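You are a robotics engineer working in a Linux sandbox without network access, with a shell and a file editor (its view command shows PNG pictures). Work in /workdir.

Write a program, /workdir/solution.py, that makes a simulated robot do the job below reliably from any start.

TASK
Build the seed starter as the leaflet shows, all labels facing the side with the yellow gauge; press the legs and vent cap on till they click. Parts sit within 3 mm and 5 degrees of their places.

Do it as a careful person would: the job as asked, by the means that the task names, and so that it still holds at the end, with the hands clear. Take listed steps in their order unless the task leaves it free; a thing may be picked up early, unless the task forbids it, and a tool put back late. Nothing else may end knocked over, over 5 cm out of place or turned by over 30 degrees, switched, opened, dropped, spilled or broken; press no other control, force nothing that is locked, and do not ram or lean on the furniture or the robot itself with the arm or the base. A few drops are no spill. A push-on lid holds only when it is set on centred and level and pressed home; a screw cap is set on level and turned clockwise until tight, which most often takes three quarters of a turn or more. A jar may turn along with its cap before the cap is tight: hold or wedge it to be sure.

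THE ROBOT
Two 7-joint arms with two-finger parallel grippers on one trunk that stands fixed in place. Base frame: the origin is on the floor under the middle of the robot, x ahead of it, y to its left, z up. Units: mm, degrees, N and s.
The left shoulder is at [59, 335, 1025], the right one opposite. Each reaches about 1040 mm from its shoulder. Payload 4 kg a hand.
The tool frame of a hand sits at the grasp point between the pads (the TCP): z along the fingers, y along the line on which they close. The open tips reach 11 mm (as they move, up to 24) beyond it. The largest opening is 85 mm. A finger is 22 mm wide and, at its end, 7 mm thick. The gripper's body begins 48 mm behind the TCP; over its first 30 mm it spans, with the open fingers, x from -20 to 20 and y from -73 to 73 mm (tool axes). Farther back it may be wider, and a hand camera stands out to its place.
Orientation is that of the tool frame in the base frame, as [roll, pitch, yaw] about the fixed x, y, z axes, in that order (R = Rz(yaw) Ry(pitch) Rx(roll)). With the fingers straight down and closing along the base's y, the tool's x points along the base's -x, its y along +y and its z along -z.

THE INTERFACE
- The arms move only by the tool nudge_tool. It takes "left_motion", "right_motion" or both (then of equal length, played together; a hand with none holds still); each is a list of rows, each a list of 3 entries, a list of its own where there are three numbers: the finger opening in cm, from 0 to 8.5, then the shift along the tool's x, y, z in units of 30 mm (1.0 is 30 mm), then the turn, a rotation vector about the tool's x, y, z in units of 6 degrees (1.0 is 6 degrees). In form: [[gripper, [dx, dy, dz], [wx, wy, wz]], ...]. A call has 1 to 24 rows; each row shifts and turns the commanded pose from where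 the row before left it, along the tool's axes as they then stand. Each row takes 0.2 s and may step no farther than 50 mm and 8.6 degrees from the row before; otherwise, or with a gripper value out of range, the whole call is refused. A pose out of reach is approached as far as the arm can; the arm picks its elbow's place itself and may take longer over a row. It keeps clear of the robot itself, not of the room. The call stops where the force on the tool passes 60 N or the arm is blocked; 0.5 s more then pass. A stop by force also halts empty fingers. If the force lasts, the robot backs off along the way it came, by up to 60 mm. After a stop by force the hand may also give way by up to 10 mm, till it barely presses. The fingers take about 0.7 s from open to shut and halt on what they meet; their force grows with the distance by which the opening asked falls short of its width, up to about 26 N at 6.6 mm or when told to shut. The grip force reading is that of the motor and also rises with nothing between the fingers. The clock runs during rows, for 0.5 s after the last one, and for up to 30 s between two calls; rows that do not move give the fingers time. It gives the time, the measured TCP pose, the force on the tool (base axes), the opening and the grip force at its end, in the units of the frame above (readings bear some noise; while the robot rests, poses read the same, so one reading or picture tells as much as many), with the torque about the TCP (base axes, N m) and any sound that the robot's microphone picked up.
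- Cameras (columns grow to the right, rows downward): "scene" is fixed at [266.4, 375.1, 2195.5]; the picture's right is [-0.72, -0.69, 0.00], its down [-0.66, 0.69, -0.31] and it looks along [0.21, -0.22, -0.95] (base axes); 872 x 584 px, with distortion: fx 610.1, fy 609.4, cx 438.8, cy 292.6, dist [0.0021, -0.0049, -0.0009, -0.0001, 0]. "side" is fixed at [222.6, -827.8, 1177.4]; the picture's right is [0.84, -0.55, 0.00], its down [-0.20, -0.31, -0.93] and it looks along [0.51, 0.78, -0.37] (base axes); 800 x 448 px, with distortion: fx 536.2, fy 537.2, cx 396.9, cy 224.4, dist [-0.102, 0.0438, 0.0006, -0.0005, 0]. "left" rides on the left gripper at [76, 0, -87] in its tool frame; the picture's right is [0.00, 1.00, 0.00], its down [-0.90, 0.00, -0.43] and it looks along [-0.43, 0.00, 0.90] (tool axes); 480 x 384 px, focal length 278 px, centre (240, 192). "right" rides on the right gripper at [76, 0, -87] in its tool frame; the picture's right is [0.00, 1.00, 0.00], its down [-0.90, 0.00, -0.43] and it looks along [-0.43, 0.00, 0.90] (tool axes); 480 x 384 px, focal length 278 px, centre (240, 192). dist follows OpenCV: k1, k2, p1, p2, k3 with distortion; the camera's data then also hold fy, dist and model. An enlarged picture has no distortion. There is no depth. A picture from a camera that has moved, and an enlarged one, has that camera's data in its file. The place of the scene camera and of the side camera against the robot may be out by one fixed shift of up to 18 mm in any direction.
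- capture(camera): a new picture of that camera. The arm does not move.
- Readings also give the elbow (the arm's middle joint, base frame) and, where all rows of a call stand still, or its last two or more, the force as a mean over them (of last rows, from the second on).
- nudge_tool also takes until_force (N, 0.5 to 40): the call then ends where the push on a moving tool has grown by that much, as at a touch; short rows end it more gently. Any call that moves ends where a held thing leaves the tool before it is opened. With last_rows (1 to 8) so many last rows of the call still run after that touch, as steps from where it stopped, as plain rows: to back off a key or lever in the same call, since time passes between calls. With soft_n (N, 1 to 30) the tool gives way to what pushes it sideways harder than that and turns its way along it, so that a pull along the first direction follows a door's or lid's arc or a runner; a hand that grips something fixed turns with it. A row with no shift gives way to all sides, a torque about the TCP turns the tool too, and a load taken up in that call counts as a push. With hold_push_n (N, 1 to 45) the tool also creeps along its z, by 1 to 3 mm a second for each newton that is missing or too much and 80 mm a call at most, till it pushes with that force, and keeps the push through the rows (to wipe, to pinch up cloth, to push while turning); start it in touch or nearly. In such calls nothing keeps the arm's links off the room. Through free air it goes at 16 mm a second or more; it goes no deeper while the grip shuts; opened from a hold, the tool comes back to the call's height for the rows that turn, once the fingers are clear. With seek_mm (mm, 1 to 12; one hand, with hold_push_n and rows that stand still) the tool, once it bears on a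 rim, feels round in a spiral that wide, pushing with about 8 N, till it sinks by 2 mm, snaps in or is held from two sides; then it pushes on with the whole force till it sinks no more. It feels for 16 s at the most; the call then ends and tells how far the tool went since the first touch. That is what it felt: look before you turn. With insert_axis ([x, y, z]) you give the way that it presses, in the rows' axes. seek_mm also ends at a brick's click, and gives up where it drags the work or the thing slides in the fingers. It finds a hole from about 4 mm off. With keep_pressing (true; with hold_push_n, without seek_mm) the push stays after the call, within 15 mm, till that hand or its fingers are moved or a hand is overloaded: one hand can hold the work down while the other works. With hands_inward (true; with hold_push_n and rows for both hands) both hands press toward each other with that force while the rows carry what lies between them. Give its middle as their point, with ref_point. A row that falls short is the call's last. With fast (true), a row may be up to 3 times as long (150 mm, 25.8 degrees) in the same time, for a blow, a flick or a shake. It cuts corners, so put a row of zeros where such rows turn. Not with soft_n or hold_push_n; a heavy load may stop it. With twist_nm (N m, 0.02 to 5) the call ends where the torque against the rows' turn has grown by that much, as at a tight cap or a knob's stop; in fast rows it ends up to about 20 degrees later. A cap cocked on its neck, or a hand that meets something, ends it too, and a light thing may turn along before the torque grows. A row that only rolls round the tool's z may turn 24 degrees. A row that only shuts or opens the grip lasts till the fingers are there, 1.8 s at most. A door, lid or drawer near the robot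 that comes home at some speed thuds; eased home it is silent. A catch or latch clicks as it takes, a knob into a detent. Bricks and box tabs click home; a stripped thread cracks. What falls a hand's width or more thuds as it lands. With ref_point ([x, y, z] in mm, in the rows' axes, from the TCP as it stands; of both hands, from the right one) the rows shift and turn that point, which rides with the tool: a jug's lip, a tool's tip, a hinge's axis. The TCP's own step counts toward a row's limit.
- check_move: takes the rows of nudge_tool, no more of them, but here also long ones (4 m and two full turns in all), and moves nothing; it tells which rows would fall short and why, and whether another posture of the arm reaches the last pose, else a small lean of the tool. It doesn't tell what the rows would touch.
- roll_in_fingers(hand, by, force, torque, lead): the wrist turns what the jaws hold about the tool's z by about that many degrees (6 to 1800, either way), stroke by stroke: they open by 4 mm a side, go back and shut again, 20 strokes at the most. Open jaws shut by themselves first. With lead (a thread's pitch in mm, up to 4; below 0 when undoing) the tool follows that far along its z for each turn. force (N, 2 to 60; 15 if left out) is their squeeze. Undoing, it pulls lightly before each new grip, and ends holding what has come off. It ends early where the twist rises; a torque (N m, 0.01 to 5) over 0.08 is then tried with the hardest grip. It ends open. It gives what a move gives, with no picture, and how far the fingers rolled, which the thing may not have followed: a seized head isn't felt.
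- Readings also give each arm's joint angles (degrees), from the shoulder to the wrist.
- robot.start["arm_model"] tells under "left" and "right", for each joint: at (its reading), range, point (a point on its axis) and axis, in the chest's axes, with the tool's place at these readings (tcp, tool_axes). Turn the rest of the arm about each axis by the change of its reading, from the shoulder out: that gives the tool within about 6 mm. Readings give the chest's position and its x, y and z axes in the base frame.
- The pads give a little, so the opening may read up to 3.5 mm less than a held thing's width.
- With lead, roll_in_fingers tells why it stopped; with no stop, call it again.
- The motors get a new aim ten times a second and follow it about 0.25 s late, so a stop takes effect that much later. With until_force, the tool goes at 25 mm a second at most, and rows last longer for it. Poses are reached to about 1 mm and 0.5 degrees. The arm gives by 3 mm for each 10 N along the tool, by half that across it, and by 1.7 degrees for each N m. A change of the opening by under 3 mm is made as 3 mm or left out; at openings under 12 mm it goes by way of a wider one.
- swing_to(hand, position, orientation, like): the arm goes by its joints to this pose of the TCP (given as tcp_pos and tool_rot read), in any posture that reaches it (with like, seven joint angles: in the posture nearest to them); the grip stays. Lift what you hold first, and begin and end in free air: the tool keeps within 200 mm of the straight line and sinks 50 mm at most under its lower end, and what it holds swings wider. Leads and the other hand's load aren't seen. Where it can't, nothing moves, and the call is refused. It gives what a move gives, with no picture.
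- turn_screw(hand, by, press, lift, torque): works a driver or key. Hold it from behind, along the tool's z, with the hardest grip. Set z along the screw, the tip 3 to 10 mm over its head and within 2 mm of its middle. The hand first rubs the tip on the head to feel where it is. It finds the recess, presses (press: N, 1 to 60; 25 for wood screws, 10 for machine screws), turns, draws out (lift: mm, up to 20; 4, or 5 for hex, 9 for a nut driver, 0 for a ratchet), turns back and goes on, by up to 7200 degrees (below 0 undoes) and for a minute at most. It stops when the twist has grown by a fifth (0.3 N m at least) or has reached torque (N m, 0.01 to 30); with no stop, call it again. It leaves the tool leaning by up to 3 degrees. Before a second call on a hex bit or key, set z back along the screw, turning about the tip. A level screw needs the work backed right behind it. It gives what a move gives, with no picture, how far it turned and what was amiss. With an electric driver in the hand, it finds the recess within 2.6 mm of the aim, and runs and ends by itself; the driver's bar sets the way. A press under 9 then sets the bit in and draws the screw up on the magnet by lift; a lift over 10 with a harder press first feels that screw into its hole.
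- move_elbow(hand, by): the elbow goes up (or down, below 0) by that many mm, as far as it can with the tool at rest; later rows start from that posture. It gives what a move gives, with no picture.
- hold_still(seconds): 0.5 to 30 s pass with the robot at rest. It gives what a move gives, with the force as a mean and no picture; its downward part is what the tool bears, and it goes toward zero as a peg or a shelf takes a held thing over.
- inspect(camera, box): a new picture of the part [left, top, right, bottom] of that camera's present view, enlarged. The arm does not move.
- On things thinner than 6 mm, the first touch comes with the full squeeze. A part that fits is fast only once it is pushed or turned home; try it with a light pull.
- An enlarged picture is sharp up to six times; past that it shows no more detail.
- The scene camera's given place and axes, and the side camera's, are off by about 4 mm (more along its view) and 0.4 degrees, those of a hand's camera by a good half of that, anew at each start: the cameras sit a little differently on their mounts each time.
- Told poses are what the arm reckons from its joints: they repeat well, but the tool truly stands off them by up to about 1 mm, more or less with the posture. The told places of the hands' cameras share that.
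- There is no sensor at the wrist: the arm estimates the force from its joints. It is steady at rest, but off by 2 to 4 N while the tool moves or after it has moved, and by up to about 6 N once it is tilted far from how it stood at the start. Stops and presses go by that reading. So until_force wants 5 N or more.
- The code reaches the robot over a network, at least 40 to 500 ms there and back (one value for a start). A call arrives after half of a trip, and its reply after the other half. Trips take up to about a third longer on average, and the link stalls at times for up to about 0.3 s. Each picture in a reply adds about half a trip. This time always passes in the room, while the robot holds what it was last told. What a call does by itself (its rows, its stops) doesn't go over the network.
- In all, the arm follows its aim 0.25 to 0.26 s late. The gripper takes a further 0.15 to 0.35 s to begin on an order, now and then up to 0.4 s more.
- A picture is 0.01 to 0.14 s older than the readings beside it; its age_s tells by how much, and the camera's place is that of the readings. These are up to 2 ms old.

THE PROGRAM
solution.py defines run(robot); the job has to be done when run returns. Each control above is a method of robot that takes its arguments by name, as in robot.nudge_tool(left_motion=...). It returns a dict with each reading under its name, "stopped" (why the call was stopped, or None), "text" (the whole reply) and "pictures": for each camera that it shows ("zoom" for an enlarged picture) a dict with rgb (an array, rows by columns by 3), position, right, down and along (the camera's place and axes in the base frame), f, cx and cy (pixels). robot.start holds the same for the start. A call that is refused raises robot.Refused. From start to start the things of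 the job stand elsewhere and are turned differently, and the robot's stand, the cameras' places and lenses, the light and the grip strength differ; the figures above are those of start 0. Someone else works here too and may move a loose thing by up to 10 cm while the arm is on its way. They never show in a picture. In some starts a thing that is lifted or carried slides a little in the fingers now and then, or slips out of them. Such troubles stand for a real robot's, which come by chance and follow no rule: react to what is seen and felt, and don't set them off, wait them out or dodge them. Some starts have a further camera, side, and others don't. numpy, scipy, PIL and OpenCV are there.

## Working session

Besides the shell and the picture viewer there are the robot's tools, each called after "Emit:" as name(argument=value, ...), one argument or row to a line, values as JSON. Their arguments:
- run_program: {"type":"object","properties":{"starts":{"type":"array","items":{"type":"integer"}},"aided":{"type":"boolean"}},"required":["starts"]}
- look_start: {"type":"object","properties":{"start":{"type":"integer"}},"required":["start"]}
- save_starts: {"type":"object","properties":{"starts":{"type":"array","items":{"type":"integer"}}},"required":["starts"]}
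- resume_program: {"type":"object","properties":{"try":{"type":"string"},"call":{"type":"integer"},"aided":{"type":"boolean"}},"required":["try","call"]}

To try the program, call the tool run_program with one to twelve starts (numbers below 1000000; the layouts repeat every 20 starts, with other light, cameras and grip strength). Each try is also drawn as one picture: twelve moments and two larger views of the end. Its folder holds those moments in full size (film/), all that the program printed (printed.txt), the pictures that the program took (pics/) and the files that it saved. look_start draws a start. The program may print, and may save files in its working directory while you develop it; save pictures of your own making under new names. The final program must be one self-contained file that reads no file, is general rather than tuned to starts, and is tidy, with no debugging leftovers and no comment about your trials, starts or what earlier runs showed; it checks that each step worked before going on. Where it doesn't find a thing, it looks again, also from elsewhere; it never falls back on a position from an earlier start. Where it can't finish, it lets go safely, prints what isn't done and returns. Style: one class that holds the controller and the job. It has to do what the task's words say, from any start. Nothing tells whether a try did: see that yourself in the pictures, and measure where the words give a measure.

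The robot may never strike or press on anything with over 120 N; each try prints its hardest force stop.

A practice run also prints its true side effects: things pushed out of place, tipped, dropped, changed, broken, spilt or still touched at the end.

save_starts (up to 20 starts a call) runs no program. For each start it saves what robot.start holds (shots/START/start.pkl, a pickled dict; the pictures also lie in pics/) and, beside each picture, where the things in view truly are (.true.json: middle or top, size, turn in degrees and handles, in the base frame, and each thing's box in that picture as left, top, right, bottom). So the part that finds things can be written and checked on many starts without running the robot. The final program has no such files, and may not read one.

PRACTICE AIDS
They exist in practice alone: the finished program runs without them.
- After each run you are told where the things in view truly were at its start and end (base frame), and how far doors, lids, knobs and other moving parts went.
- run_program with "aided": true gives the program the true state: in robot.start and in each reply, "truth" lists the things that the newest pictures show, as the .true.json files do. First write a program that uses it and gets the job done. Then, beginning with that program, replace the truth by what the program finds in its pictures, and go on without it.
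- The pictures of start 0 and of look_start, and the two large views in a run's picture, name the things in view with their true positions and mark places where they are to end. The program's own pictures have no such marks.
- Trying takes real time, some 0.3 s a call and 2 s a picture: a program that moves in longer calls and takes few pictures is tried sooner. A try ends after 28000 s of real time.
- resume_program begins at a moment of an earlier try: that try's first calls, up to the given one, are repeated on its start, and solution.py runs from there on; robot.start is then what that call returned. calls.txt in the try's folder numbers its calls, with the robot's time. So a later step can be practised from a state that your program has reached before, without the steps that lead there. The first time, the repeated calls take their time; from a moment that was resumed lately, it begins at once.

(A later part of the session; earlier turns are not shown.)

```bash
cd /workdir && wc -l src/*.py && cat src/50_plan.py
```

```text
   130 src/10_head.py
   286 src/20_parts.py
   244 src/30_class.py
   269 src/40_vision.py
   253 src/45_survey.py
   213 src/47_strays.py
   260 src/50_plan.py
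   430 src/60_skills.py
  2085 total
    # ------------------------------------------------------------------------ choosing grasps

    def strain(self, hand, tools):
        """How hard poses are for an arm with its elbow up; infinite where it cannot."""
        wrist = self.wrist(hand, tools)
        span = np.linalg.norm(wrist, axis=-1)
        droop = np.arccos(np.clip((span ** 2 + FOREARM ** 2 - UPPER_ARM ** 2)
                                  / (2 * span * FOREARM), -1, 1))
        pitch = (np.arcsin(wrist[..., 2] / span) - droop)[..., None]
        outward = unit(wrist * (1, 1, 0))
        forearm, across = np.cos(pitch) * outward + np.sin(pitch) * UP, np.cross(UP, outward)
        hinge = unit(np.cross(forearm, tools[..., :3, 2]))
        roll, bend, twist = (angle_between(*pair) for pair in (
            (hinge, across), (forearm, tools[..., :3, 2]), (hinge, -tools[..., :3, 1])))
        excess = [(span - 680) / 30, (380 - span) / 50, (roll - 55) / 15, (bend - 95) / 10,
                  (28 - bend) / 10, (twist - 90) / 40]
        able = ((span < LONGEST_SPAN - 2) & (span > 290) & (roll < 90) & (bend < 112)
                & (twist < 155))
        return np.where(able, (np.maximum(excess, 0) ** 2).sum(0), np.inf)

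    def effort(self, hand, tools, lift):
        """The strain of poses together with that of the way straight up from them."""
        above = tools.copy()
        above[..., 2, 3] += lift
        strain = np.maximum(self.strain(hand, tools), self.strain(hand, above))
        _, slant, rise = np.moveaxis(tools[..., 2, :3], -1, 0)
        return np.where((rise < -0.5) & (abs(slant) < 0.72), strain + (slant / 0.3) ** 2, np.inf)

    @staticmethod
    def gap(points, things):
        """The distance of each point from the nearest of the things."""
        points = np.asarray(points, float)
        nearest = np.full(len(points), np.inf)
        for thing in things:
            local = carried(inverse(thing.pose), points)[:, None]
            boxes = SHAPES[thing.kind].boxes
            outside = np.maximum(np.maximum(boxes[:, :3] - local, local - boxes[:, 3:]), 0)
            nearest = np.minimum(nearest, np.sqrt((outside ** 2).sum(-1).min(-1)))
        return nearest

    def crowding(self, tool, opening, thing):
        """How close the hand comes to all else but a thing; infinite where it would touch."""
        fingers, body = (carried(tool, points) for points in hand_points(round(opening)))
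        near = [other for other in self.standing()
                if other is not getattr(thing, "original", thing)
                and np.linalg.norm(other.pose[:2, 3] - tool[:2, 3]) < 330]
        top = max(carried(other.pose, SHAPES[other.kind].points)[:, 2].max()
                  for other in near + [self.tray]) + 25
        finger_gap = self.gap(fingers[fingers[:, 2] < top], near).min(initial=np.inf)
        body_gap = min(self.gap(body[body[:, 2] < top], near).min(initial=np.inf),
                       body[:, 2].min() - self.table, self.leaflet_gap(tool, body))
        if finger_gap < 0.8 or body_gap < 6 or fingers[:, 2].min() < self.table - 1.5:
            return np.inf
        return (max(5 - finger_gap, 0) / 2) ** 2 + (max(20 - body_gap, 0) / 8) ** 2

    def leaflet_gap(self, tool, points):
        """The leaflet leans back from behind the tray and from behind all that lies there."""
        tray = self.tray.pose[:3, 3]
        foot = max(tray[0] + 135, tool[0, 3] + 45)
        points = points[abs(points[:, 1] - tray[1]) < 260]
        return (0.77 * (foot - points[:, 0]) + 0.64 * (points[:, 2] - self.table)).min(
            initial=np.inf)

    def grasps(self, thing):
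        """Ways to hold a thing as it stands now, as tool poses in its own frame."""
        around = range(0, 360, 15)
        if thing.kind == "leg":
            return [grasp((0, 0, LEG_HOLD), heading, lean, 16) for lean in LEANS
                    for heading in around]
        if thing.kind == "deck":
            depth = np.clip(self.table + 2.5 - thing.pose[2, 3], -7, 0)
            return [grasp((x, 0, depth), heading, lean, width, cost) for lean in LEANS
                    for x, width, cost, headings in ((0, 24, 0, (90, 270)), (29, 72, 1, (0, 180)),
                                                     (-29, 72, 1, (0, 180)))
                    for heading in headings]
        if thing.kind == "pot":
            return [grasp((0, 0, 48), heading, lean, 50) for lean in LEANS
                    for heading in (0, 90, 180, 270)]
        if thing.kind == "dome":
            return [grasp((0, 0, 88), heading, lean, 30) for lean in LEANS for heading in around]
        if thing.kind == "cap":
            return [grasp((0, 0, 2), heading, lean, 38) for lean in LEANS for heading in around]
        return [grasp((0, 0, LABEL_HOLD), heading, lean, width, cost) for lean in LEANS
                for width, cost, headings in ((2.2, 0, (90, 270)), (18, 1.5, (0, 180)))
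                for heading in headings]

    @staticmethod
    def sides(thing):
        """The sides of a thing from which it can be pinched and on which it can lie."""
        top = azimuth(thing.pose[2, :3])
        return {"leg": [top], "cap": top + np.arange(0, 360, 30), "deck": [], "dome": []}.get(
            thing.kind, range(0, 360, 90))

    def pinches(self, thing):
        """Ways to hold a thing that has toppled, as tool poses in its own frame."""
        found = []
        for side in self.sides(thing):
            # Where on the axis, how far past it the tips reach, the width and the cost.
            if thing.kind == "leg":
                holds = [(z, 7, 16, abs(z - 12) / 15) for z in (-2, 3, 7, 20, 33, 42)]
                found += [grasp((0, y, -7), heading + skew, lean, 50,
                                1 + abs(y) / 6 + abs(skew) / 4, side_frame(25, side))
                          for y, skew in product((-6, 0, 6), (-15, -8, 0, 8, 15))
                          if y * skew <= 0 for heading in (90, 270) for lean in LEANS]
            elif thing.kind == "cap":
                holds = [(8, 6, 38, 0), (-2, 14, 38, 0), (18, 14, 38, 0)]
            elif thing.kind == "pot":
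                holds = [(38, 14, 48, 0), (44, 0, 48, 1)]
            elif side % 180:
                holds = [(z, 4, 2.2, 1) for z in (15, 40, 65)]
            else:
                holds = [(z, -1.1, 18, abs(z - 30) / 40) for z in (18, 30, 43, 56, 68)]
            found += [grasp((0, 0, -depth), heading, lean, width,
                            cost + (depth < 0) * abs(lean) / 12, side_frame(z, side), depth < 0)
                      for z, depth, width, cost in holds
                      for heading in (0, 180) for lean in (*LEANS, 55)]
        return found

    def giving_grasps(self, thing):
        """Pinches near the foot of a slender thing, which leave its top to the other hand."""
        found = []
        for each in self.pinches(thing):
            (camera, _, ahead), height = each.tool[2, :3], each.pivot[2, 3]
            if (0 < height < (10 if thing.kind == "leg" else 35) and 15 < each.width < 20
                    and (-0.05 if camera > 0 else -0.27) < ahead < 0.52):
                each.cost += camera > 0
                found.append(each)
        return found

    def plan(self, thing, grasps, seats, hands=HANDS, fetch=True, dues=0.0):
        """The easiest clear way to take a thing and to set it on one of the seats, or None.

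        `dues` are what it will cost to go on from each of the seats.
        """
        options = []
        tools = np.reshape([each.tool for each in grasps], (-1, 4, 4))
        for hand in hands:
            costs = np.array([each.cost for each in grasps])[:, None] + dues
            if fetch:
                costs = costs + self.effort(hand, thing.pose @ tools, 60)[:, None]
            if seats:
                costs = costs + self.effort(hand, np.array(seats)[None] @ tools[:, None],
                                            ENTRY[thing.kind] + 15)
            options += [(costs[index], hand, *index) for index in zip(*np.where(costs < 30))]
        best, least, plays, patience = None, np.inf, {}, 800
        for cost, hand, number, place in sorted(options):
            if cost >= least or not patience:
                break
            hold = grasps[number]
            if fetch and number not in plays:
                plays[number] = self.best_play(thing, hold)
            crowd, play = plays.get(number, (0, 16))
            cost, drop = cost + crowd, 0.0
            if seats and cost < least:
                crowd, drop = min(
                    (self.crowding(raised(seats[place] @ hold.tool, drop), hold.width + 5, thing)
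                     + drop / 5, drop) for drop in ((0, 10) if thing.kind == "pot" else (0,)))
                cost, patience = cost + crowd, patience - 1
            if cost < least:
                least = cost
                best = Record(cost=cost, hand=hand, grasp=hold, play=play, drop=drop,
                              seat=seats[place] if seats else None, taker=None, aside=False)
        return best

    def best_play(self, thing, hold):
        """The crowding of a grasp with the widest opening that suits the place."""
        tool = thing.pose @ hold.tool
        if any(np.linalg.norm(tool[:3, 3] - bar[:3, 3]) < 15 and abs(tool[:3, 1] @ bar[:3, 1]) > 0.9
               for bar in self.barred):
            return np.inf, 0
        best = (np.inf, 0)
        for play in (16, 10, 5):
            opening = np.clip(hold.width + play, 12, 85)
            best = min(best, (self.crowding(tool, opening, thing) + (16 - play) / 8, play))
            if best[0] < 0.7:
                break
        return best

    @staticmethod
    def like_seats(thing, seat):
        """All poses that are as good as a seat; a label from the rack keeps its front."""
        count = 1 if thing.slot else SHAPES[thing.kind].turns or 24
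        return [seat @ upright((0, 0, 0), 360 * k / count) for k in range(count)]


    def plan_hand_over(self, thing, seats):
        """One hand lifts a lying thing, the other takes it over upright and seats it."""
        height, width = (LEG_HOLD, 16) if thing.kind == "leg" else (LABEL_HOLD, 18)
        taking = [grasp((0, 0, height), 0, lean, width) for lean in (0, 10, 20, 30, 38)]
        giving, plans = self.giving_grasps(thing), []
        for giver in HANDS:
            plan = self.plan(thing, giving, None, [giver])
            taker = plan and self.plan(thing, taking, seats, [other_hand(giver)], fetch=False)
            if taker:
                plan.taker, plan.cost = taker, plan.cost + 2 * taker.cost
                plans.append(plan)
        return min(plans, key=lambda plan: plan.cost, default=None)

    def rests(self, thing):
        """Poses in which a thing can be left where there is room; legs stay inside the tray."""
        model = SHAPES[thing.kind]
        others = [other for other in self.standing() if other is not thing] + self.shunned
        spots = [carried(self.tray.pose, (-15, y, TRAY_FLOOR)) for y in (0, -50, 50)]
        if thing.kind != "leg":
            spots = []
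            for side in (-1, 1):
                grid = carried(self.tray.pose, [(x, side * y, 0) for x in range(-120, 90, 20)
                                                for y in range(200, 410, 20)])
                room = np.minimum.reduce([self.gap(grid + 8 * UP, others),
                                          grid[:, 0] - self.tray.pose[0, 3] + 230])
                room = np.minimum(room, np.ptp(model.points) / 2 + 70)
                spots.append(grid[np.argmax(room - abs(grid[:, 0] - 540) / 8 - np.linalg.norm(
                    grid - thing.pose[:3, 3], axis=1) / 25)])
        attitudes = [] if thing.kind in LABEL_ORDER else [np.eye(4)]
        if thing.kind in SLENDER or tilt_of(thing.pose) > 45:
            attitudes += [lying((0, 0, 0), 0, model.height, side) for side in self.sides(thing)]
        places = []
        for spot, attitude, yaw in product(spots, attitudes, range(0, 360, 30)):
            place = upright(spot - UP * carried(attitude, model.points)[:, 2].min(), yaw) @ attitude
            outline = carried(place, model.skin)
            outline = outline[outline[:, 2] > spot[2] + 12 * (thing.kind == "leg") - 1]
            if (outline[:, 0].min() > self.tray.pose[0, 3] - 195
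                    and self.gap(outline, others).min() > 10):
                places.append(place)
        return places

    def plan_aside(self, thing, seats):
        """A way to move a thing to a clear place from where it can be taken better."""
        places, dues = self.rests(thing), []
        for place in places:
            ghost = Record(kind=thing.kind, pose=place, original=thing)
            on_edge = thing.kind in LABEL_ORDER and abs(place[2, 1]) > 0.5
            if on_edge or (tilt_of(place) > 45 and thing.kind not in SLENDER):
                # It is still to be raised or to fall flat, best with its top towards the robot.
                dues.append(12 + 2 * place[0, 2])
            else:
                onward = self.plan_direct(ghost, seats)
                dues.append(2 + onward.cost if onward else np.inf)
        grasps = self.pinches(thing) if tilt_of(thing.pose) > 35 else []
        grasps += self.grasps(thing) if tilt_of(thing.pose) < 55 else []
        plan = self.plan(thing, grasps, places, dues=np.array(dues)) if places else None
        if plan:
            plan.aside = True
        return plan

    def plan_direct(self, thing, seats):
        if tilt_of(thing.pose) < 45:
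            return self.plan(thing, self.grasps(thing), seats)
        return self.plan_hand_over(thing, seats) if thing.kind in SLENDER else None

    def route(self, things, seat):
        """The best first move to bring one of the things to a seat, with that thing."""
        plans = []
        for planner in (self.plan_direct, self.plan_aside):
            plans += [(plan, thing) for thing in things
                      for plan in [planner(thing, self.like_seats(thing, seat))] if plan]
            if any(plan.cost < 6 for plan, _ in plans):
                break
        return min(plans, default=(None, None), key=lambda each: each[0].cost
                   + np.linalg.norm((each[1].pose - seat)[:2, 3]) / 60)
```

```bash
cd /workdir && cat src/60_skills.py
```

```text
    # ------------------------------------------------------------------------- looking closely

    def viewpoint(self, hand, tool, thing):
        """A clear pose over a tool pose from which the hand's camera sees most of a thing."""
        load = self.load[hand]
        options = []
        for rise, ahead, aside in product((0, 30, 60), (0, -35, 35, -70), (0, -35, 35)):
            shift = carried(upright((0, 0, 0), self.heading(hand, tool)), (ahead, aside, 0))
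            pose = self.within_reach(hand, raised(self.aloft(hand, shifted(tool, shift)), rise))
            if load:
                load.thing.pose = pose @ load.hold
            view = self.view_from(hand, pose, load.width if load else 85)
            points = carried(thing.pose, SHAPES[thing.kind].points)
            seen = self.in_sight(view, points[::2], self.screens(thing)).mean()
            options.append((np.hypot(ahead, aside) / 600 + pose[2, 3] / (300 if load else 1000)
                            - seen + min(self.strain(hand, pose), 20) / 40, len(options), pose))
        return min(options)[2]

    def refit(self, picture, thing, *spreads, pivot=None):
        """Corrects a thing's pose by a picture, by a wider spread only if that fits far better."""
        guess, least, found = thing.pose, CONVINCING.get(thing.kind, 0.55), False
        for spread in spreads:
            pose, score = self.fit([picture], thing.kind, guess, spread, pivot,
                                   self.screens(thing))
            if score > least:
                thing.pose, least, found = pose, score - 0.04, True
            least += 0.12
            if least > 0.95:
                break
        return found

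    def look_at(self, hand, thing, *spreads, pivot=None):
        points = carried(thing.pose, SHAPES[thing.kind].points)
        return self.refit(self.close_up(hand, points, 12), thing, *spreads, pivot=pivot)

    def confirm(self, hand, thing):
        """Makes sure of a loose thing's place and of its neighbours' before the hand goes down."""
        picture = self.close_up(hand, carried(thing.pose, SHAPES[thing.kind].points), 55)
        if thing.slot:
            rack = self.loose("rack")[0]
            if not self.refit(picture, rack, (2, 3, 0.5, 0.4, 0.2, 1)):
                self.forget(rack)
                return False
            self.fill_rack(rack)
            return self.fit([picture], thing.kind, thing.pose, spread_of(thing.kind),
                            screens=self.screens(thing))[1] > 0.4
        for other in self.standing():
            if other.loose and other is not thing and not other.exact and self.gap(
                    carried(thing.pose, SHAPES[thing.kind].points), [other]).min() < 60:
                other.exact = self.refit(picture, other, spread_of(other.kind))
        thing.exact = self.refit(picture, thing, spread_of(thing.kind))
        if thing.exact and thing.kind == "pot":
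            thing.pose = self.along_slot([picture], thing.pose)
        return thing.exact

    def check_load(self, hand):
        """Measures how the load really sits in the fingers, unless they hide it."""
        load, tool = self.load[hand], self.tool(hand)
        self.require(self.holds(hand), f"keeping hold of the {load.thing.kind}")
        load.thing.pose = tool @ load.hold
        # A pot shows too little of a slight tilt, and hangs as it was taken.
        tilt = 0.1 if load.thing.kind == "pot" else 1
        self.look_at(hand, load.thing, (1, 0.3, 1, 0.5 * tilt, 1.2 * tilt, 0.7),
                     (2, 0.3, 2, 0.5 * tilt, 4 * tilt, 1), (6, 0.3, 6, 0.5, 12, 2),
                     pivot=tool @ load.pivot)
        load.hold = inverse(tool) @ load.thing.pose

    # ------------------------------------------------------------------------- handling things

    def holds(self, hand):
        load = self.load[hand]
        return bool(load) and max(load.width - 5, 1) < self.opening(hand) < load.width + 4

    def take_hold(self, hand, thing, hold):
        """Shuts the fingers on a thing; they centre it between them."""
        before = self.grip[hand]
        self.set_grip(hand, 0)
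        slip = (inverse(self.tool(hand)) @ thing.pose @ hold.tool)[:3, 3] * (1, 0, 1)
        place = pose_at(slip) @ inverse(hold.tool)
        self.load[hand] = Record(thing=thing, hold=place, pivot=place @ hold.pivot,
                                 width=hold.width, origin=thing.pose, slot=thing.slot)
        if not self.holds(hand):
            self.load[hand] = None
            self.set_grip(hand, before)
        self.require(self.load[hand], f"gripping the {thing.kind}")
        thing.slot, thing.stray, self.barred = None, False, []

    def let_go(self, hand, play=6):
        load = self.load[hand]
        self.set_grip(hand, max(load.width + play, 12))
        load.thing.pose = self.tool(hand) @ load.hold
        self.load[hand] = None

    def rise(self, hand):
        self.aim[hand] = self.tool(hand)
        return self.glide(hand, self.aloft(hand, self.aim[hand]), pace=30)

    def pick(self, thing, plan, seat):
        """Lifts a thing after a close look at it; returns the plan as that look leaves it."""
        if not thing.stray:
            self.give_way(plan.hand)
            self.open_wide(plan.hand)
            self.travel(plan.hand, self.viewpoint(plan.hand, thing.pose @ plan.grasp.tool, thing))
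            self.require(self.confirm(plan.hand, thing), f"finding the {thing.kind} at its place")
            plan, _ = self.route([thing], seat)
            self.require(plan, f"finding a grasp on the {thing.kind}")
        hand, tool = plan.hand, thing.pose @ plan.grasp.tool
        up = unit(UP - tool[2, 1] * tool[:3, 1])
        top = carried(thing.pose, SHAPES[thing.kind].points)[:, 2].max()
        tips = carried(tool, hand_points(round(plan.grasp.width))[0])[:, 2].min()
        above = shifted(tool, up * (max(top - tips, 0) + 12) / up[2])
        self.give_way(hand)
        self.barred.append(tool)
        self.require(self.travel(hand, self.aloft(hand, above)), f"reaching the {thing.kind}")
        self.set_grip(hand, max(plan.grasp.width + plan.play, 12))
        # Under the deck the finger tips may land on one of its slats.
        spare = 9 if thing.kind == "deck" else 3
        clear = self.glide(hand, above, pace=30) and self.feel_down(
            hand, shifted(tool, up * 2 * plan.grasp.flat), 2 if plan.grasp.flat else 4, up) < spare
        self.require(clear, f"getting the fingers round the {thing.kind}")
        if plan.grasp.flat:
            self.feel_down(hand, shifted(tool, -7 * up), 0.6, up)
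        self.take_hold(hand, thing, plan.grasp)
        self.require(self.rise(hand) and self.holds(hand), f"lifting the {thing.kind}")
        return plan

    def hand_over(self, giver, plan):
        """Holds a slender thing out over the tray, top up, for the other hand to take."""
        taker, load = plan.hand, self.load[giver]
        thing = load.thing
        point = np.minimum(self.tray.pose[:3, 3], (640, np.inf, np.inf))
        lean = np.sign(load.hold[0, 2]) * (45 + plan.grasp.lean / 2)
        tool = self.above_all(giver, tool_pose(point, -90 * HANDS[giver] * np.sign(lean), lean))
        self.require(self.carry(giver, tool), f"carrying the {thing.kind}")
        self.check_load(giver)
        towards = azimuth(-load.hold[2, :3])
        spin = towards if thing.kind == "leg" else 180 * round(towards / 180)
        load.hold = load.hold @ upright((0, 0, 0), spin)
        thing.pose = self.tool(giver) @ load.hold
        goal = thing.pose @ plan.grasp.tool
        self.grip[taker] = 40.0
        self.require(self.travel(taker, goal @ pose_at((0, 0, -60))) and self.glide(
            taker, goal, pace=12) and self.holds(giver), f"reaching for the {thing.kind}")
        self.take_hold(taker, thing, plan.grasp)
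        self.let_go(giver, 16)
        self.glide(giver, tool @ pose_at((0, 0, -80)), pace=25)
        self.park(giver)

    @staticmethod
    def settle(thing, step):
        """Notes a seated thing's place and turn as seen, but upright and at its seat's height."""
        top = carried(thing.pose, (0, 0, SHAPES[thing.kind].height))
        turn = turn_of(inverse(step.seat) @ thing.pose)[2] if SHAPES[thing.kind].turns else 0
        thing.pose = upright((*top[:2], step.seat[2, 3]),
                             azimuth(step.seat[:3, 0]) + wrapped(2 * turn) / 2)

    @staticmethod
    def seat_of(step):
        """Where a step's part belongs, given where the parts under it were last seen."""
        moves = [base.thing.pose @ inverse(base.seat) for base in step.bases]
        return np.mean(moves, 0) @ step.seat if moves else step.seat

    def sight_bases(self, hand, step):
        """Looks at what a part is to stand on, with the hand that is to set it there."""
        points = np.vstack([carried(base.thing.pose, SHAPES[base.kind].points)
                            for base in step.bases])
        picture = self.close_up(hand, points, 7)
        moves, unseen = [], []
        for base in step.bases:
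            before = base.thing.pose
            if step.kind == "dome":
                # Through the dome the deck is best told by the white pins of its legs.
                pose, score = self.fit([picture], "pins", before, (2, 2, 0.3, 0.2, 0.2, 0.7))
                base.thing.pose = pose if score > 0.55 else before
            else:
                self.refit(picture, base.thing, (1.5, 1.5, 0.3, 0.2, 0.2, 0.5))
            if base.thing.pose is before:
                unseen.append(base.thing)
            else:
                self.settle(base.thing, base)
                moves.append((base.thing.pose - before)[:3, 3])
        for thing in unseen if moves else ():
            thing.pose = shifted(thing.pose, np.mean(moves, 0))

    @staticmethod
    def corner_first(seat, goal, side):
        """The dome's way into the deck's rim: a corner, then the near edge, then all the rest."""
        corner = seat @ pose_at((-75, 116 * side, 0))
        # How far the corner is drawn in along x and y, and how far the dome is tipped towards it.
        stages = [(4.5, 6, 3, 4.5), (4.5, -2, 3, 4.5), (4.5, -2, 0, 4.5), (4.5, 0, 0, 4.5),
                  (-3.5, 0, 0, 4.5), (-3.5, 0, 0, 0), (0, 0, 0, 0)]
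        return [corner @ pose_at((x, -side * y, 1), (-side * roll, -pitch, 0))
                @ inverse(corner) @ goal for pair in zip(stages, stages[1:])
                for x, y, roll, pitch in np.linspace(*pair, 6)]

    def lower_load(self, hand, step, spin, drop=0.0):
        """Brings the load down on a seat, aiming anew each time that it catches on something."""
        load, kind = self.load[hand], step.kind
        entry = ENTRY[kind] - drop if step.bases or load.slot else 5
        wide, side = 4 if kind in LABEL_ORDER else 1.5, HANDS[hand]
        for nudge in ((0, 0), (0, 0), (0, wide), (0, -wide), (1.5, 0), (-1.5, 0)):
            goal = self.seat_of(step) @ spin @ inverse(load.hold)
            view = (self.viewpoint(hand, goal, step.bases[0].thing) if len(step.bases) == 1
                    else self.aloft(hand, goal))
            self.require(self.carry(hand, view), f"carrying the {kind}")
            self.check_load(hand)
            if step.bases:
                self.sight_bases(hand, step)
            seat = shifted(self.seat_of(step), (*nudge, drop))
            goal = seat @ spin @ inverse(load.hold)
            first, *rest = (self.corner_first(seat, goal, side) if kind == "dome" and step.bases
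                            else [goal])
            over = self.aloft(hand, first)
            lead = self.way(hand, self.aim[hand], raised(over, max(
                self.aim[hand][2, 3] - over[2, 3], 0)), 30)
            self.require(self.glide(hand, raised(first, entry + 7), lead=lead, pace=30),
                         f"bringing the {kind} down")
            pace, beyond, short = 2.5 if entry > 20 else 1.2, 0 if drop else 5, np.inf
            if not rest or (self.feel_down(hand, first, pace) < 3.5 and self.follow(hand, rest)):
                short = self.feel_down(hand, raised(goal, -beyond), pace) - beyond
            self.require(self.holds(hand), f"keeping hold of the {kind}")
            if short < SLACK[kind]:
                return
            self.rise(hand)
            side = -side
        raise RuntimeError(f"fitting the {kind} in")

    def set_down(self, hand, place):
        """Puts the load down in a clear place."""
        thing = self.load[hand].thing
        self.lower_load(hand, Record(kind=thing.kind, seat=place, bases=[]), np.eye(4))
        self.let_go(hand)
        thing.pose = place
        self.rise(hand)

    def press(self, hand):
        """Pushes straight down in stages till there is a click, then eases off."""
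        start = self.aim[hand] = self.tool(hand)
        self.sounds = ""
        for _ in range(9):
            stage = (start - self.tool(hand))[:3, 3] * (1, 1, 0) - 3 * UP
            self.follow(hand, [shifted(self.aim[hand], stage * share) for share in (0.5, 1)])
            if self.sounds or self.force(hand)[2] > 33:
                break
        self.follow(hand, [raised(self.tool(hand), -1)])
        return bool(self.sounds)

    def tap(self, thing):
        """Presses home with the finger tips a part that stands on its seat without a click."""
        height, opening = CLICKING[thing.kind]
        plan = self.plan(thing, [grasp((0, 0, height), heading, lean, opening) for lean in LEANS
                                 for heading in range(0, 360, 15)], None)
        self.require(plan, f"reaching the {thing.kind} to press it")
        hand, tool = plan.hand, thing.pose @ plan.grasp.tool
        self.give_way(hand)
        self.set_grip(hand, opening)
        self.require(self.travel(hand, raised(tool, 22)), f"reaching the {thing.kind} to press it")
        self.feel_down(hand, raised(tool, -6))
        self.press(hand)
        self.rise(hand)
        return hand

    def nearest_seat(self, thing, step):
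        return min(self.like_seats(thing, self.seat_of(step)),
                   key=lambda seat: np.linalg.norm(seat - thing.pose))

    def sits(self, thing, step):
        """Whether a thing stands on a step's seat."""
        model, miss = SHAPES[thing.kind], inverse(self.nearest_seat(thing, step)) @ thing.pose
        middle = UP * model.height / 2
        return (np.linalg.norm((carried(miss, middle) - middle)[:2]) < 3.5
                and (carried(miss, model.points) - model.points)[:, 2].max()
                < (3.2 if thing.kind == "dome" else 4.2)
                and np.linalg.norm(turn_of(miss)[:2 + bool(model.turns)]) < 4.5)

    def check_seat(self, hand, thing, step):
        """Looks at a thing that was let go, and ticks its step off if it stands on its seat."""
        thing.pose = self.nearest_seat(thing, step)
        self.open_wide(hand)
        self.travel(hand, self.viewpoint(hand, self.aim[hand], thing))
        self.require(self.look_at(hand, thing, (1.5, 1.5, 2, 1.5, 1.5, 1.5), (4, 4, 5, 4, 4, 4)),
                     f"seeing the {thing.kind} on its seat")
        if self.sits(thing, step):
            self.tick_off(thing, step)

    def tick_off(self, thing, step):
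        self.settle(thing, step)
        thing.loose, step.thing = False, thing

    # --------------------------------------------------------------------------------- the job

    def loose(self, kind):
        return [thing for thing in self.things if thing.kind == kind and thing.loose]

    def unload(self, hand):
        """Sets down what is in a hand, where it came from or where there is room, if it can."""
        load = self.load[hand]
        self.give_way(hand)
        self.rise(hand)
        places = [load.origin] if load.slot or load.thing.kind == "deck" else self.rests(load.thing)
        hold = Record(tool=inverse(load.hold), width=load.width, cost=0)
        plan = places and self.plan(load.thing, [hold], places, [hand], fetch=False)
        try:
            self.require(plan, "finding room")
            self.set_down(hand, plan.seat)
            load.thing.slot = load.slot
            return True
        except RuntimeError:
            if self.opening(hand) > 1:
                tool = self.tool(hand)
                self.feel_down(hand, raised(tool, self.table - self.lowest(hand, tool)), 3)
            return False

    def recover(self):
        """Gets both hands empty and clear; tells whether a load was set down in a known place."""
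        known = False
        for hand in sorted(HANDS, key=lambda hand: bool(self.load[hand])):
            if self.load[hand]:
                self.set_grip(hand, 0)
                known = self.opening(hand) > 1 and self.unload(hand)
            if self.load[hand]:
                self.let_go(hand)
            self.rise(hand)
        return known

    def bring(self, thing, plan, step):
        """Fetches a part and seats it, or sets it where it can be taken better."""
        seat = self.seat_of(step)
        plan = self.pick(thing, plan, seat)
        if plan.aside:
            self.set_down(plan.hand, plan.seat)
            return
        if plan.taker:
            self.hand_over(plan.hand, plan.taker)
            plan = plan.taker
        hand = plan.hand
        self.lower_load(hand, step, inverse(seat) @ plan.seat, plan.drop)
        clicked = step.kind not in CLICKING or self.press(hand)
        self.let_go(hand)
        self.rise(hand)
        if not clicked:
            thing.pose = self.nearest_seat(thing, step)
            hand = self.tap(thing)
        self.check_seat(hand, thing, step)

    def try_step(self, step):
        """Makes one move towards a step; parts that have strayed go first."""
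        self.search(step.kind)
        parts = self.loose(step.kind)
        suspects = parts
        try:
            for thing in parts:
                if thing.stray and self.sits(thing, step):
                    if step.kind in CLICKING:
                        self.check_seat(self.tap(thing), thing, step)
                    else:
                        self.tick_off(thing, step)
                    return
            plan, thing = self.route([each for each in parts if each.stray], self.seat_of(step))
            if not plan:
                plan, thing = self.route(parts, self.seat_of(step))
            self.require(plan, f"finding a {step.kind} that can be taken")
            suspects = [thing]
            self.bring(thing, plan, step)
        except (RuntimeError, self.robot.Refused):
            for thing in () if self.recover() else suspects:
                self.forget(thing)
            raise

    def persist(self, action, done, tries, trouble):
        """Repeats an action till its end is reached, and raises the last trouble if it is not."""
        for _ in range(tries):
            try:
                action()
            except (RuntimeError, self.robot.Refused) as error:
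                trouble = error
            if done():
                return
        raise RuntimeError(trouble)

    def install(self, step):
        self.persist(lambda: self.try_step(step), lambda: step.thing, 12,
                     f"seating the {step.kind}")

    def leaflet(self):
        """The steps in their order, each with its part, its seat and the steps under it."""
        def step(kind, place, level, bases=()):
            return Record(kind=kind, seat=self.tray.pose @ pose_at((*place, level)), bases=bases,
                          thing=None)
        pegs = [step("peg", place, 0) for place in PEG_PLACES]
        for peg in pegs:
            peg.thing = part("peg", peg.seat, loose=False)
            self.things.append(peg.thing)
        legs = [step("leg", place, TRAY_FLOOR, [peg]) for place, peg in zip(PEG_PLACES, pegs)]
        deck = step("deck", (0, 0), DECK_LEVEL, legs)
        pots = [step("pot", place, TRAY_FLOOR, [deck]) for place in POT_PLACES]
        labels = [step(kind, place, TRAY_FLOOR + SLOT_FLOOR, [pot])
                  for kind, place, pot in zip(2 * LABEL_ORDER, POT_PLACES, pots)]
        dome = step("dome", (0, 0), DECK_LEVEL + DECK_PLATE, [deck])
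        cap = step("cap", (0, 0), DECK_LEVEL + DECK_PLATE + CAP_LEVEL, [dome])
        return [*legs, deck, *pots, *labels, dome, cap]

    def prepare(self):
        """Finds the tray and all that lies about it."""
        self.find_tray()
        self.steps = self.leaflet()
        self.survey()
        self.read_rack()
        for kind in dict.fromkeys(step.kind for step in self.steps):
            self.search(kind)
        # The frame of slats that the deck lies on stays behind and takes up as much room as a tray.
        self.shunned = [part("tray", raised(deck.pose, -13)) for deck in self.loose("deck")]

    def build(self):
        """Does the job, or else stops with empty hands and tells what is left."""
        try:
            self.persist(self.prepare, lambda: self.steps, 3, "finding the tray")
            for step in self.steps:
                if not step.thing:
                    self.install(step)
        except RuntimeError as trouble:
            left = ", ".join(step.kind for step in self.steps if not step.thing) or "any part"
            print(f"Failed in {trouble}. Not in place: {left}.")
        for hand in HANDS:
            self.park(hand)


def run(robot):
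    SeedStarterBuilder(robot).build()
```

```bash
cd /workdir && cat src/10_head.py src/30_class.py
```

```text
"""Builds the seed starter of the leaflet: legs, deck, pots, labels, dome and vent cap.

Lengths are in mm and angles in degrees.  A pose is a 4 x 4 matrix in the robot's base frame.
Every part has its origin in the middle of its foot, z up and its long side along y, so that all
seats share the orientation of the tray, whose gauge lies towards -x.
"""
from functools import lru_cache
from itertools import product
from types import SimpleNamespace as Record

import cv2
import numpy as np
from scipy.optimize import least_squares
from scipy.spatial import ConvexHull
from scipy.spatial.transform import Rotation

# ---------------------------------------------------------------------------------- geometry


def pose_at(position=(0, 0, 0), turn=(0, 0, 0)):
    """Pose from a position and a rotation vector."""
    pose = np.eye(4)
    pose[:3, :3] = Rotation.from_rotvec(np.asarray(turn, float), degrees=True).as_matrix()
    pose[:3, 3] = position
    return pose


def upright(position, yaw=0.0):
    return pose_at(position, (0, 0, yaw))


def side_frame(height, side):
    """At a height on a part's axis, with x along that axis and z towards one of its sides."""
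    return upright((0, 0, height), side + 180) @ pose_at(turn=(0, -90, 0))


def lying(middle, yaw, length, side=180):
    """Pose of a part that lies with its z axis along `yaw` and one of its sides up."""
    return upright(middle, yaw) @ inverse(side_frame(length / 2, side))


def tool_pose(position, heading, lean=0.0):
    """Fingers down with the camera towards `heading`; the tips swing that way by `lean`."""
    return upright(position, heading) @ pose_at(turn=(0, -lean, 0)) @ pose_at(turn=(180, 0, 0))


def shifted(pose, shift):
    moved = pose.copy()
    moved[:3, 3] += shift
    return moved


def raised(pose, height):
    return shifted(pose, (0, 0, height))


def inverse(pose):
    return np.linalg.inv(pose)


def carried(pose, points):
    return np.asarray(points, float) @ pose[:3, :3].T + pose[:3, 3]


def turn_of(pose):
    return Rotation.from_matrix(pose[:3, :3]).as_rotvec(degrees=True)


def azimuth(vector):
    return np.degrees(np.arctan2(vector[..., 1], vector[..., 0]))


def tilt_of(pose):
    return np.degrees(np.arccos(np.clip(pose[2, 2], -1, 1)))


def wrapped(angle):
    return (angle + 180) % 360 - 180


def unit(vectors):
    return vectors / (np.linalg.norm(vectors, axis=-1, keepdims=True) + 1e-9)


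def angle_between(first, second):
    return np.degrees(np.arccos(np.clip((first * second).sum(-1), -1, 1)))


def crossing(boxes, eye, rays):
    """How far along each ray it first enters one of the boxes; infinite if it misses them."""
    rays = rays[..., None, :] + 1e-9
    ends = [(boxes[:, :3] - eye) / rays, (boxes[:, 3:] - eye) / rays]
    enter, leave = np.minimum(*ends).max(-1), np.maximum(*ends).min(-1)
    return np.where((enter < leave) & (leave > 0), enter, np.inf).min(-1)


def ring(radius, z, centre=(0, 0)):
    angle = np.linspace(0, 2 * np.pi, 36, endpoint=False)
    return np.c_[centre[0] + radius * np.cos(angle), centre[1] + radius * np.sin(angle),
                 np.full(36, float(z))]


def oblong(half_x, half_y, z, corner=0.1, centre=(0, 0)):
    angle = np.radians(np.add.outer([0, 90, 180, 270], [0, 30, 60, 90]))
    x = np.c_[[1, -1, -1, 1]] * (half_x - corner) + corner * np.cos(angle)
    y = np.c_[[1, 1, -1, -1]] * (half_y - corner) + corner * np.sin(angle)
    return np.c_[centre[0] + x.ravel(), centre[1] + y.ravel(), np.full(16, float(z))]


def box(half_x, half_y, bottom, top, centre=(0, 0)):
    return [centre[0] - half_x, centre[1] - half_y, bottom,
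            centre[0] + half_x, centre[1] + half_y, top]


def walls(half_x, half_y, thickness, bottom, top):
    half = thickness / 2
    return ([box(half, half_y, bottom, top, (side * (half_x - half), 0)) for side in (-1, 1)]
            + [box(half_x, half, bottom, top, (0, side * (half_y - half))) for side in (-1, 1)])


def skin(boxes, spacing):
    """Points on the faces of boxes."""
    points = []
    for low, high in np.reshape(boxes, (-1, 2, 3)):
        counts = np.ceil((high - low) / spacing).astype(int) + 1
        grid = np.stack(np.meshgrid(*map(np.linspace, low, high, counts)), -1).reshape(-1, 3)
        points.append(grid[((grid == low) | (grid == high)).any(1)])
    return np.vstack(points)


class SeedStarterBuilder:
    """The controller of both arms and the job that they do."""

    def __init__(self, robot):
        self.robot = robot
        self.readings = robot.start
        self.sounds = ""
        self.table = TABLE_GUESS
        self.camera_error = {camera: np.eye(4) for camera in ("scene", *HANDS)}
        self.shoulder = {hand: np.add(robot.start["chest position"],
                                      robot.start["arm_model"][hand]["point"][0]) * (1, 1, 0)
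                         + (0, 0, robot.start["chest position"][2]) for hand in HANDS}
        self.offset = {}
        self.lens = {hand: self.unpack(robot.start["pictures"][hand], hand) for hand in HANDS}
        self.aim = {hand: self.tool(hand) for hand in HANDS}
        self.grip = dict.fromkeys(HANDS, 85.0)
        self.load = dict.fromkeys(HANDS)
        self.parked = dict.fromkeys(HANDS, False)
        self.tray = None
        self.things = []
        self.shunned = []
        self.barred = []
        self.trail = {}
        self.white = {}
        self.steps = []
        self.chance = np.random.default_rng(0)

    @staticmethod
    def require(success, what):
        if not success:
            raise RuntimeError(what)

    # ------------------------------------------------------------------------------- the arms

    def command(self, control, **arguments):
        self.readings = getattr(self.robot, control)(**arguments)
        self.sounds += str(self.readings.get("heard", ""))
        return not self.readings["stopped"]

    def tool(self, hand):
        """The measured pose of a hand."""
        pose = pose_at(self.readings[hand + "_tcp_pos"])
        pose[:3, :3] = Rotation.from_euler("xyz", self.readings[hand + "_tool_rot"],
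                                           degrees=True).as_matrix()
        return pose

    def opening(self, hand):
        return float(np.clip(self.readings[hand + "_grip_width"], 0, 85))

    def force(self, hand):
        return np.array(self.readings[hand + "_ft_force"], float)

    def tangled(self, hand):
        """Whether an arm's wrist has turned over, so that it lacks its usual range."""
        roll, bend = self.readings[hand + "_joint angles"][4:6]
        return abs(roll) > 110 or bend < 0

    def follow(self, hand, poses, **options):
        """Sends a hand through poses, one a row; False if it was stopped."""
        for first in range(0, len(poses), 24):
            rows = []
            for pose in poses[first:first + 24]:
                step = inverse(self.aim[hand]) @ pose
                rows.append([self.grip[hand] / 10, (step[:3, 3] / 30).tolist(),
                             (turn_of(step) / 6).tolist()])
                self.aim[hand] = pose
            self.parked[hand] = False
            if not self.command("nudge_tool", **{hand + "_motion": rows}, **options):
                self.aim[hand] = self.tool(hand)
                return False
        return True

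    def set_grip(self, hand, opening):
        self.grip[hand] = min(opening, 85.0)
        self.follow(hand, [self.aim[hand]])

    def open_wide(self, hand):
        if self.opening(hand) < 80:
            self.set_grip(hand, 85)

    def wrist(self, hand, tool):
        """From the shoulder to the wrist."""
        return tool[..., :3, 3] - HAND_LENGTH * tool[..., :3, 2] - self.shoulder[hand]

    def heading(self, hand, tool):
        """The camera's side, counted on from the arm's own direction as the wrist turns it."""
        arm = azimuth(self.wrist(hand, tool))
        return arm + wrapped(azimuth(tool[..., :3, 1]) + 90 - arm)

    def within_reach(self, hand, tool):
        """The pose, drawn level towards the shoulder as far as the arm needs."""
        wrist = self.wrist(hand, tool)
        level = np.hypot(*wrist[:2])
        most = np.sqrt(max(LONGEST_SPAN ** 2 - wrist[2] ** 2, 1))
        return shifted(tool, np.r_[wrist[:2], 0] * min(most / level - 1, 0))

    def way(self, hand, start, end, pace=42.0):
        """Poses from start to end, easing in and out and turning the way the wrist allows."""
        headings = [self.heading(hand, pose) for pose in (start, end)]
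        first, last = (upright((0, 0, 0), -heading) @ pose
                       for heading, pose in zip(headings, (start, end)))
        swing = turn_of(inverse(first) @ last)
        turn = abs(headings[1] - headings[0]) + np.linalg.norm(swing)
        length = np.linalg.norm(end[:3, 3] - start[:3, 3])
        if length < 0.01 and turn < 0.01:
            return []
        count = int(np.ceil(1.5 * max((length + 1.5 * turn) / pace, turn / 8)))
        poses = []
        for share in np.arange(1, count + 1) / count:
            share = share * share * (3 - 2 * share)
            pose = (upright((0, 0, 0), headings[0] + share * (headings[1] - headings[0]))
                    @ first @ pose_at(turn=share * swing))
            pose[:3, 3] = start[:3, 3] + share * (end[:3, 3] - start[:3, 3])
            poses.append(self.within_reach(hand, pose))
        return poses

    def glide(self, hand, *stations, lead=(), pace=42.0):
        """Moves through free air by straight stretches and makes up for what the arm lags."""
        poses, last = list(lead), [self.aim[hand], *lead][-1]
        for station in stations:
            station = self.within_reach(hand, station)
            poses += self.way(hand, last, station, pace)
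            last = station
        if not self.follow(hand, poses):
            return False
        for _ in range(2):
            miss = inverse(self.tool(hand)) @ last
            if np.linalg.norm(miss[:3, 3]) < 1.5 and np.linalg.norm(turn_of(miss)) < 0.8:
                return True
            self.aim[hand] = self.tool(hand)
            if not self.follow(hand, self.way(hand, self.aim[hand], last, pace)):
                return False
        return np.linalg.norm(self.tool(hand)[:3, 3] - last[:3, 3]) < 4

    def bulk(self, hand):
        """Points on a hand and its load, in the tool's frame."""
        load = self.load[hand]
        if not load:
            return np.vstack(hand_points(round(self.grip[hand])))
        return np.vstack([*hand_points(round(load.width)),
                          carried(load.hold, SHAPES[load.thing.kind].skin)])

    def lowest(self, hand, tool):
        return carried(tool, self.bulk(hand))[:, 2].min()

    def relief(self):
        """Heights over the bench in cells, with the leaflet and all things somewhat widened."""
        heights = np.full((GRID, GRID), self.table + 12, np.float32)
        boxes = [corners for thing in self.standing()
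                 for corners in carried(thing.pose, SHAPES[thing.kind].corners)]
        for corners in sorted(boxes, key=lambda corners: corners[:, 2].max()):
            cv2.fillConvexPoly(heights, cv2.convexHull(cells(corners)),
                               max(float(corners[:, 2].max()), self.table + 12))
        (left, near), (_, far) = cells(self.tray.pose[:3, 3] + [(150, -240, 0), (0, 240, 0)])
        slope = self.table + np.minimum(1.2 * CELL * np.arange(GRID - left), 230)
        heights[near:far, left:] = np.maximum(heights[near:far, left:], slope)
        return cv2.dilate(heights, cv2.getStructuringElement(cv2.MORPH_ELLIPSE, (9, 9)))

    def headroom(self, hand, tools):
        """For each pose, the least height of the tool at which hand and load pass over all."""
        relief, bulk = self.relief(), self.bulk(hand)
        points = [carried(tool, bulk) for tool in tools]
        return np.array([tool[2, 3] + 15 + (relief[tuple(cells(each).T[::-1])] - each[:, 2]).max()
                         for tool, each in zip(tools, points)])

    def above_all(self, hand, tool):
        """The pose, raised till the hand and its load clear the highest thing on the table."""
        tops = [carried(thing.pose, SHAPES[thing.kind].points)[:, 2].max()
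                for thing in self.standing()]
        clear = max([self.table + CHIMNEY_TOP, *tops]) + 22
        return raised(tool, max(clear - self.lowest(hand, tool), 0))

    def aloft(self, hand, tool):
        """The pose at travelling height; a load goes no higher than it has to."""
        if not self.load[hand]:
            return self.above_all(hand, tool)
        return raised(tool, max(self.headroom(hand, [tool])[0] - tool[2, 3], 0))

    def carry(self, hand, goal):
        """Takes the load to a goal by the lowest of a few bows, away from the table's edge."""
        start = self.aim[hand]
        line = [start] + self.way(hand, start, goal, 30)
        run = (goal - start)[:3, 3] * (1, 1, 0)
        share = np.linspace(0, 1, len(line))
        share = share * share * (3 - 2 * share)
        apart = abs(np.subtract.outer(*[np.arange(len(line))] * 2))
        bows = []
        for bend in (0, -0.5, 0.5, -1, 1):
            poses = [shifted(pose, bend * each * (1 - each) * np.cross(run, (0, 0, 1)))
                     for pose, each in zip(line, share)]
            needs = self.headroom(hand, poses)
            needs[[0, -1]] = np.maximum(needs[[0, -1]], (start[2, 3], goal[2, 3]))
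            levels = (needs - 16 * np.maximum(apart - 1, 0)).max(1)
            poses = [self.within_reach(hand, raised(pose, level - pose[2, 3]))
                     for pose, level in zip(poses, levels)]
            brink = np.maximum(self.tray.pose[0, 3] - 110 - np.array(poses)[:, 0, 3], 0)
            strain = np.minimum(self.strain(hand, np.array(poses)), 30)
            bows.append((np.mean(levels + brink / 2 + strain) + 4 * abs(bend), len(bows), poses))
        poses = min(bows)[2]
        return self.glide(hand, goal, lead=self.way(hand, start, poses[0], 30) + poses[1:], pace=30)

    def travel(self, hand, goal):
        """Goes up, over and down, passing in front of the leaflet behind the tray."""
        if self.tangled(hand):
            self.park(hand)
        ends = [self.above_all(hand, self.aim[hand]), self.above_all(hand, goal)]
        level = max(ends[0][2, 3], ends[1][2, 3])
        detour = []
        if self.tray and abs(ends[0][1, 3] - ends[1][1, 3]) > 120:
            back = self.tray.pose[0, 3] + 80
            detour = [shifted(end, (back - end[0, 3], 0, 0)) for end in ends if end[0, 3] > back]
        if np.linalg.norm(turn_of(inverse(ends[0]) @ ends[1])) > 20 and not self.parked[hand]:
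            ends, detour = ([raised(each, level - each[2, 3]) for each in poses]
                            for poses in (ends, detour))
        return self.glide(hand, ends[0], *detour, ends[1], goal)

    def feel_down(self, hand, goal, step=1.5, up=UP):
        """Goes down to a goal in short steps till something is touched; returns the way left."""
        self.aim[hand] = self.tool(hand)
        height = (self.aim[hand] - goal)[:3, 3] @ up
        heights = np.linspace(height, 0, max(int(np.ceil(height / step)), 1) + 1)
        self.follow(hand, [shifted(goal, each * up) for each in heights[1:]], until_force=6.0)
        return (self.tool(hand) - goal)[:3, 3] @ up

    def park(self, hand):
        """Takes an arm aside, out of the other's way and the scene camera's view."""
        if self.parked[hand]:
            return
        side = HANDS[hand]
        self.glide(hand, raised(self.aloft(hand, self.aim[hand]), 50))
        goal = tool_pose(self.shoulder[hand] + (90, side * 330, 25), side * 60)
        angles = Rotation.from_matrix(goal[:3, :3]).as_euler("xyz", degrees=True)
        try:
            self.command("swing_to", hand=hand, position=goal[:3, 3].tolist(),
                         orientation=angles.tolist(), like=[-75, 10, 0, 100, 0, 70, 0])
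            self.aim[hand] = self.tool(hand)
        except self.robot.Refused:
            self.glide(hand, goal)
        self.parked[hand] = True

    def give_way(self, hand):
        """Parks the other arm."""
        self.park(other_hand(hand))
```

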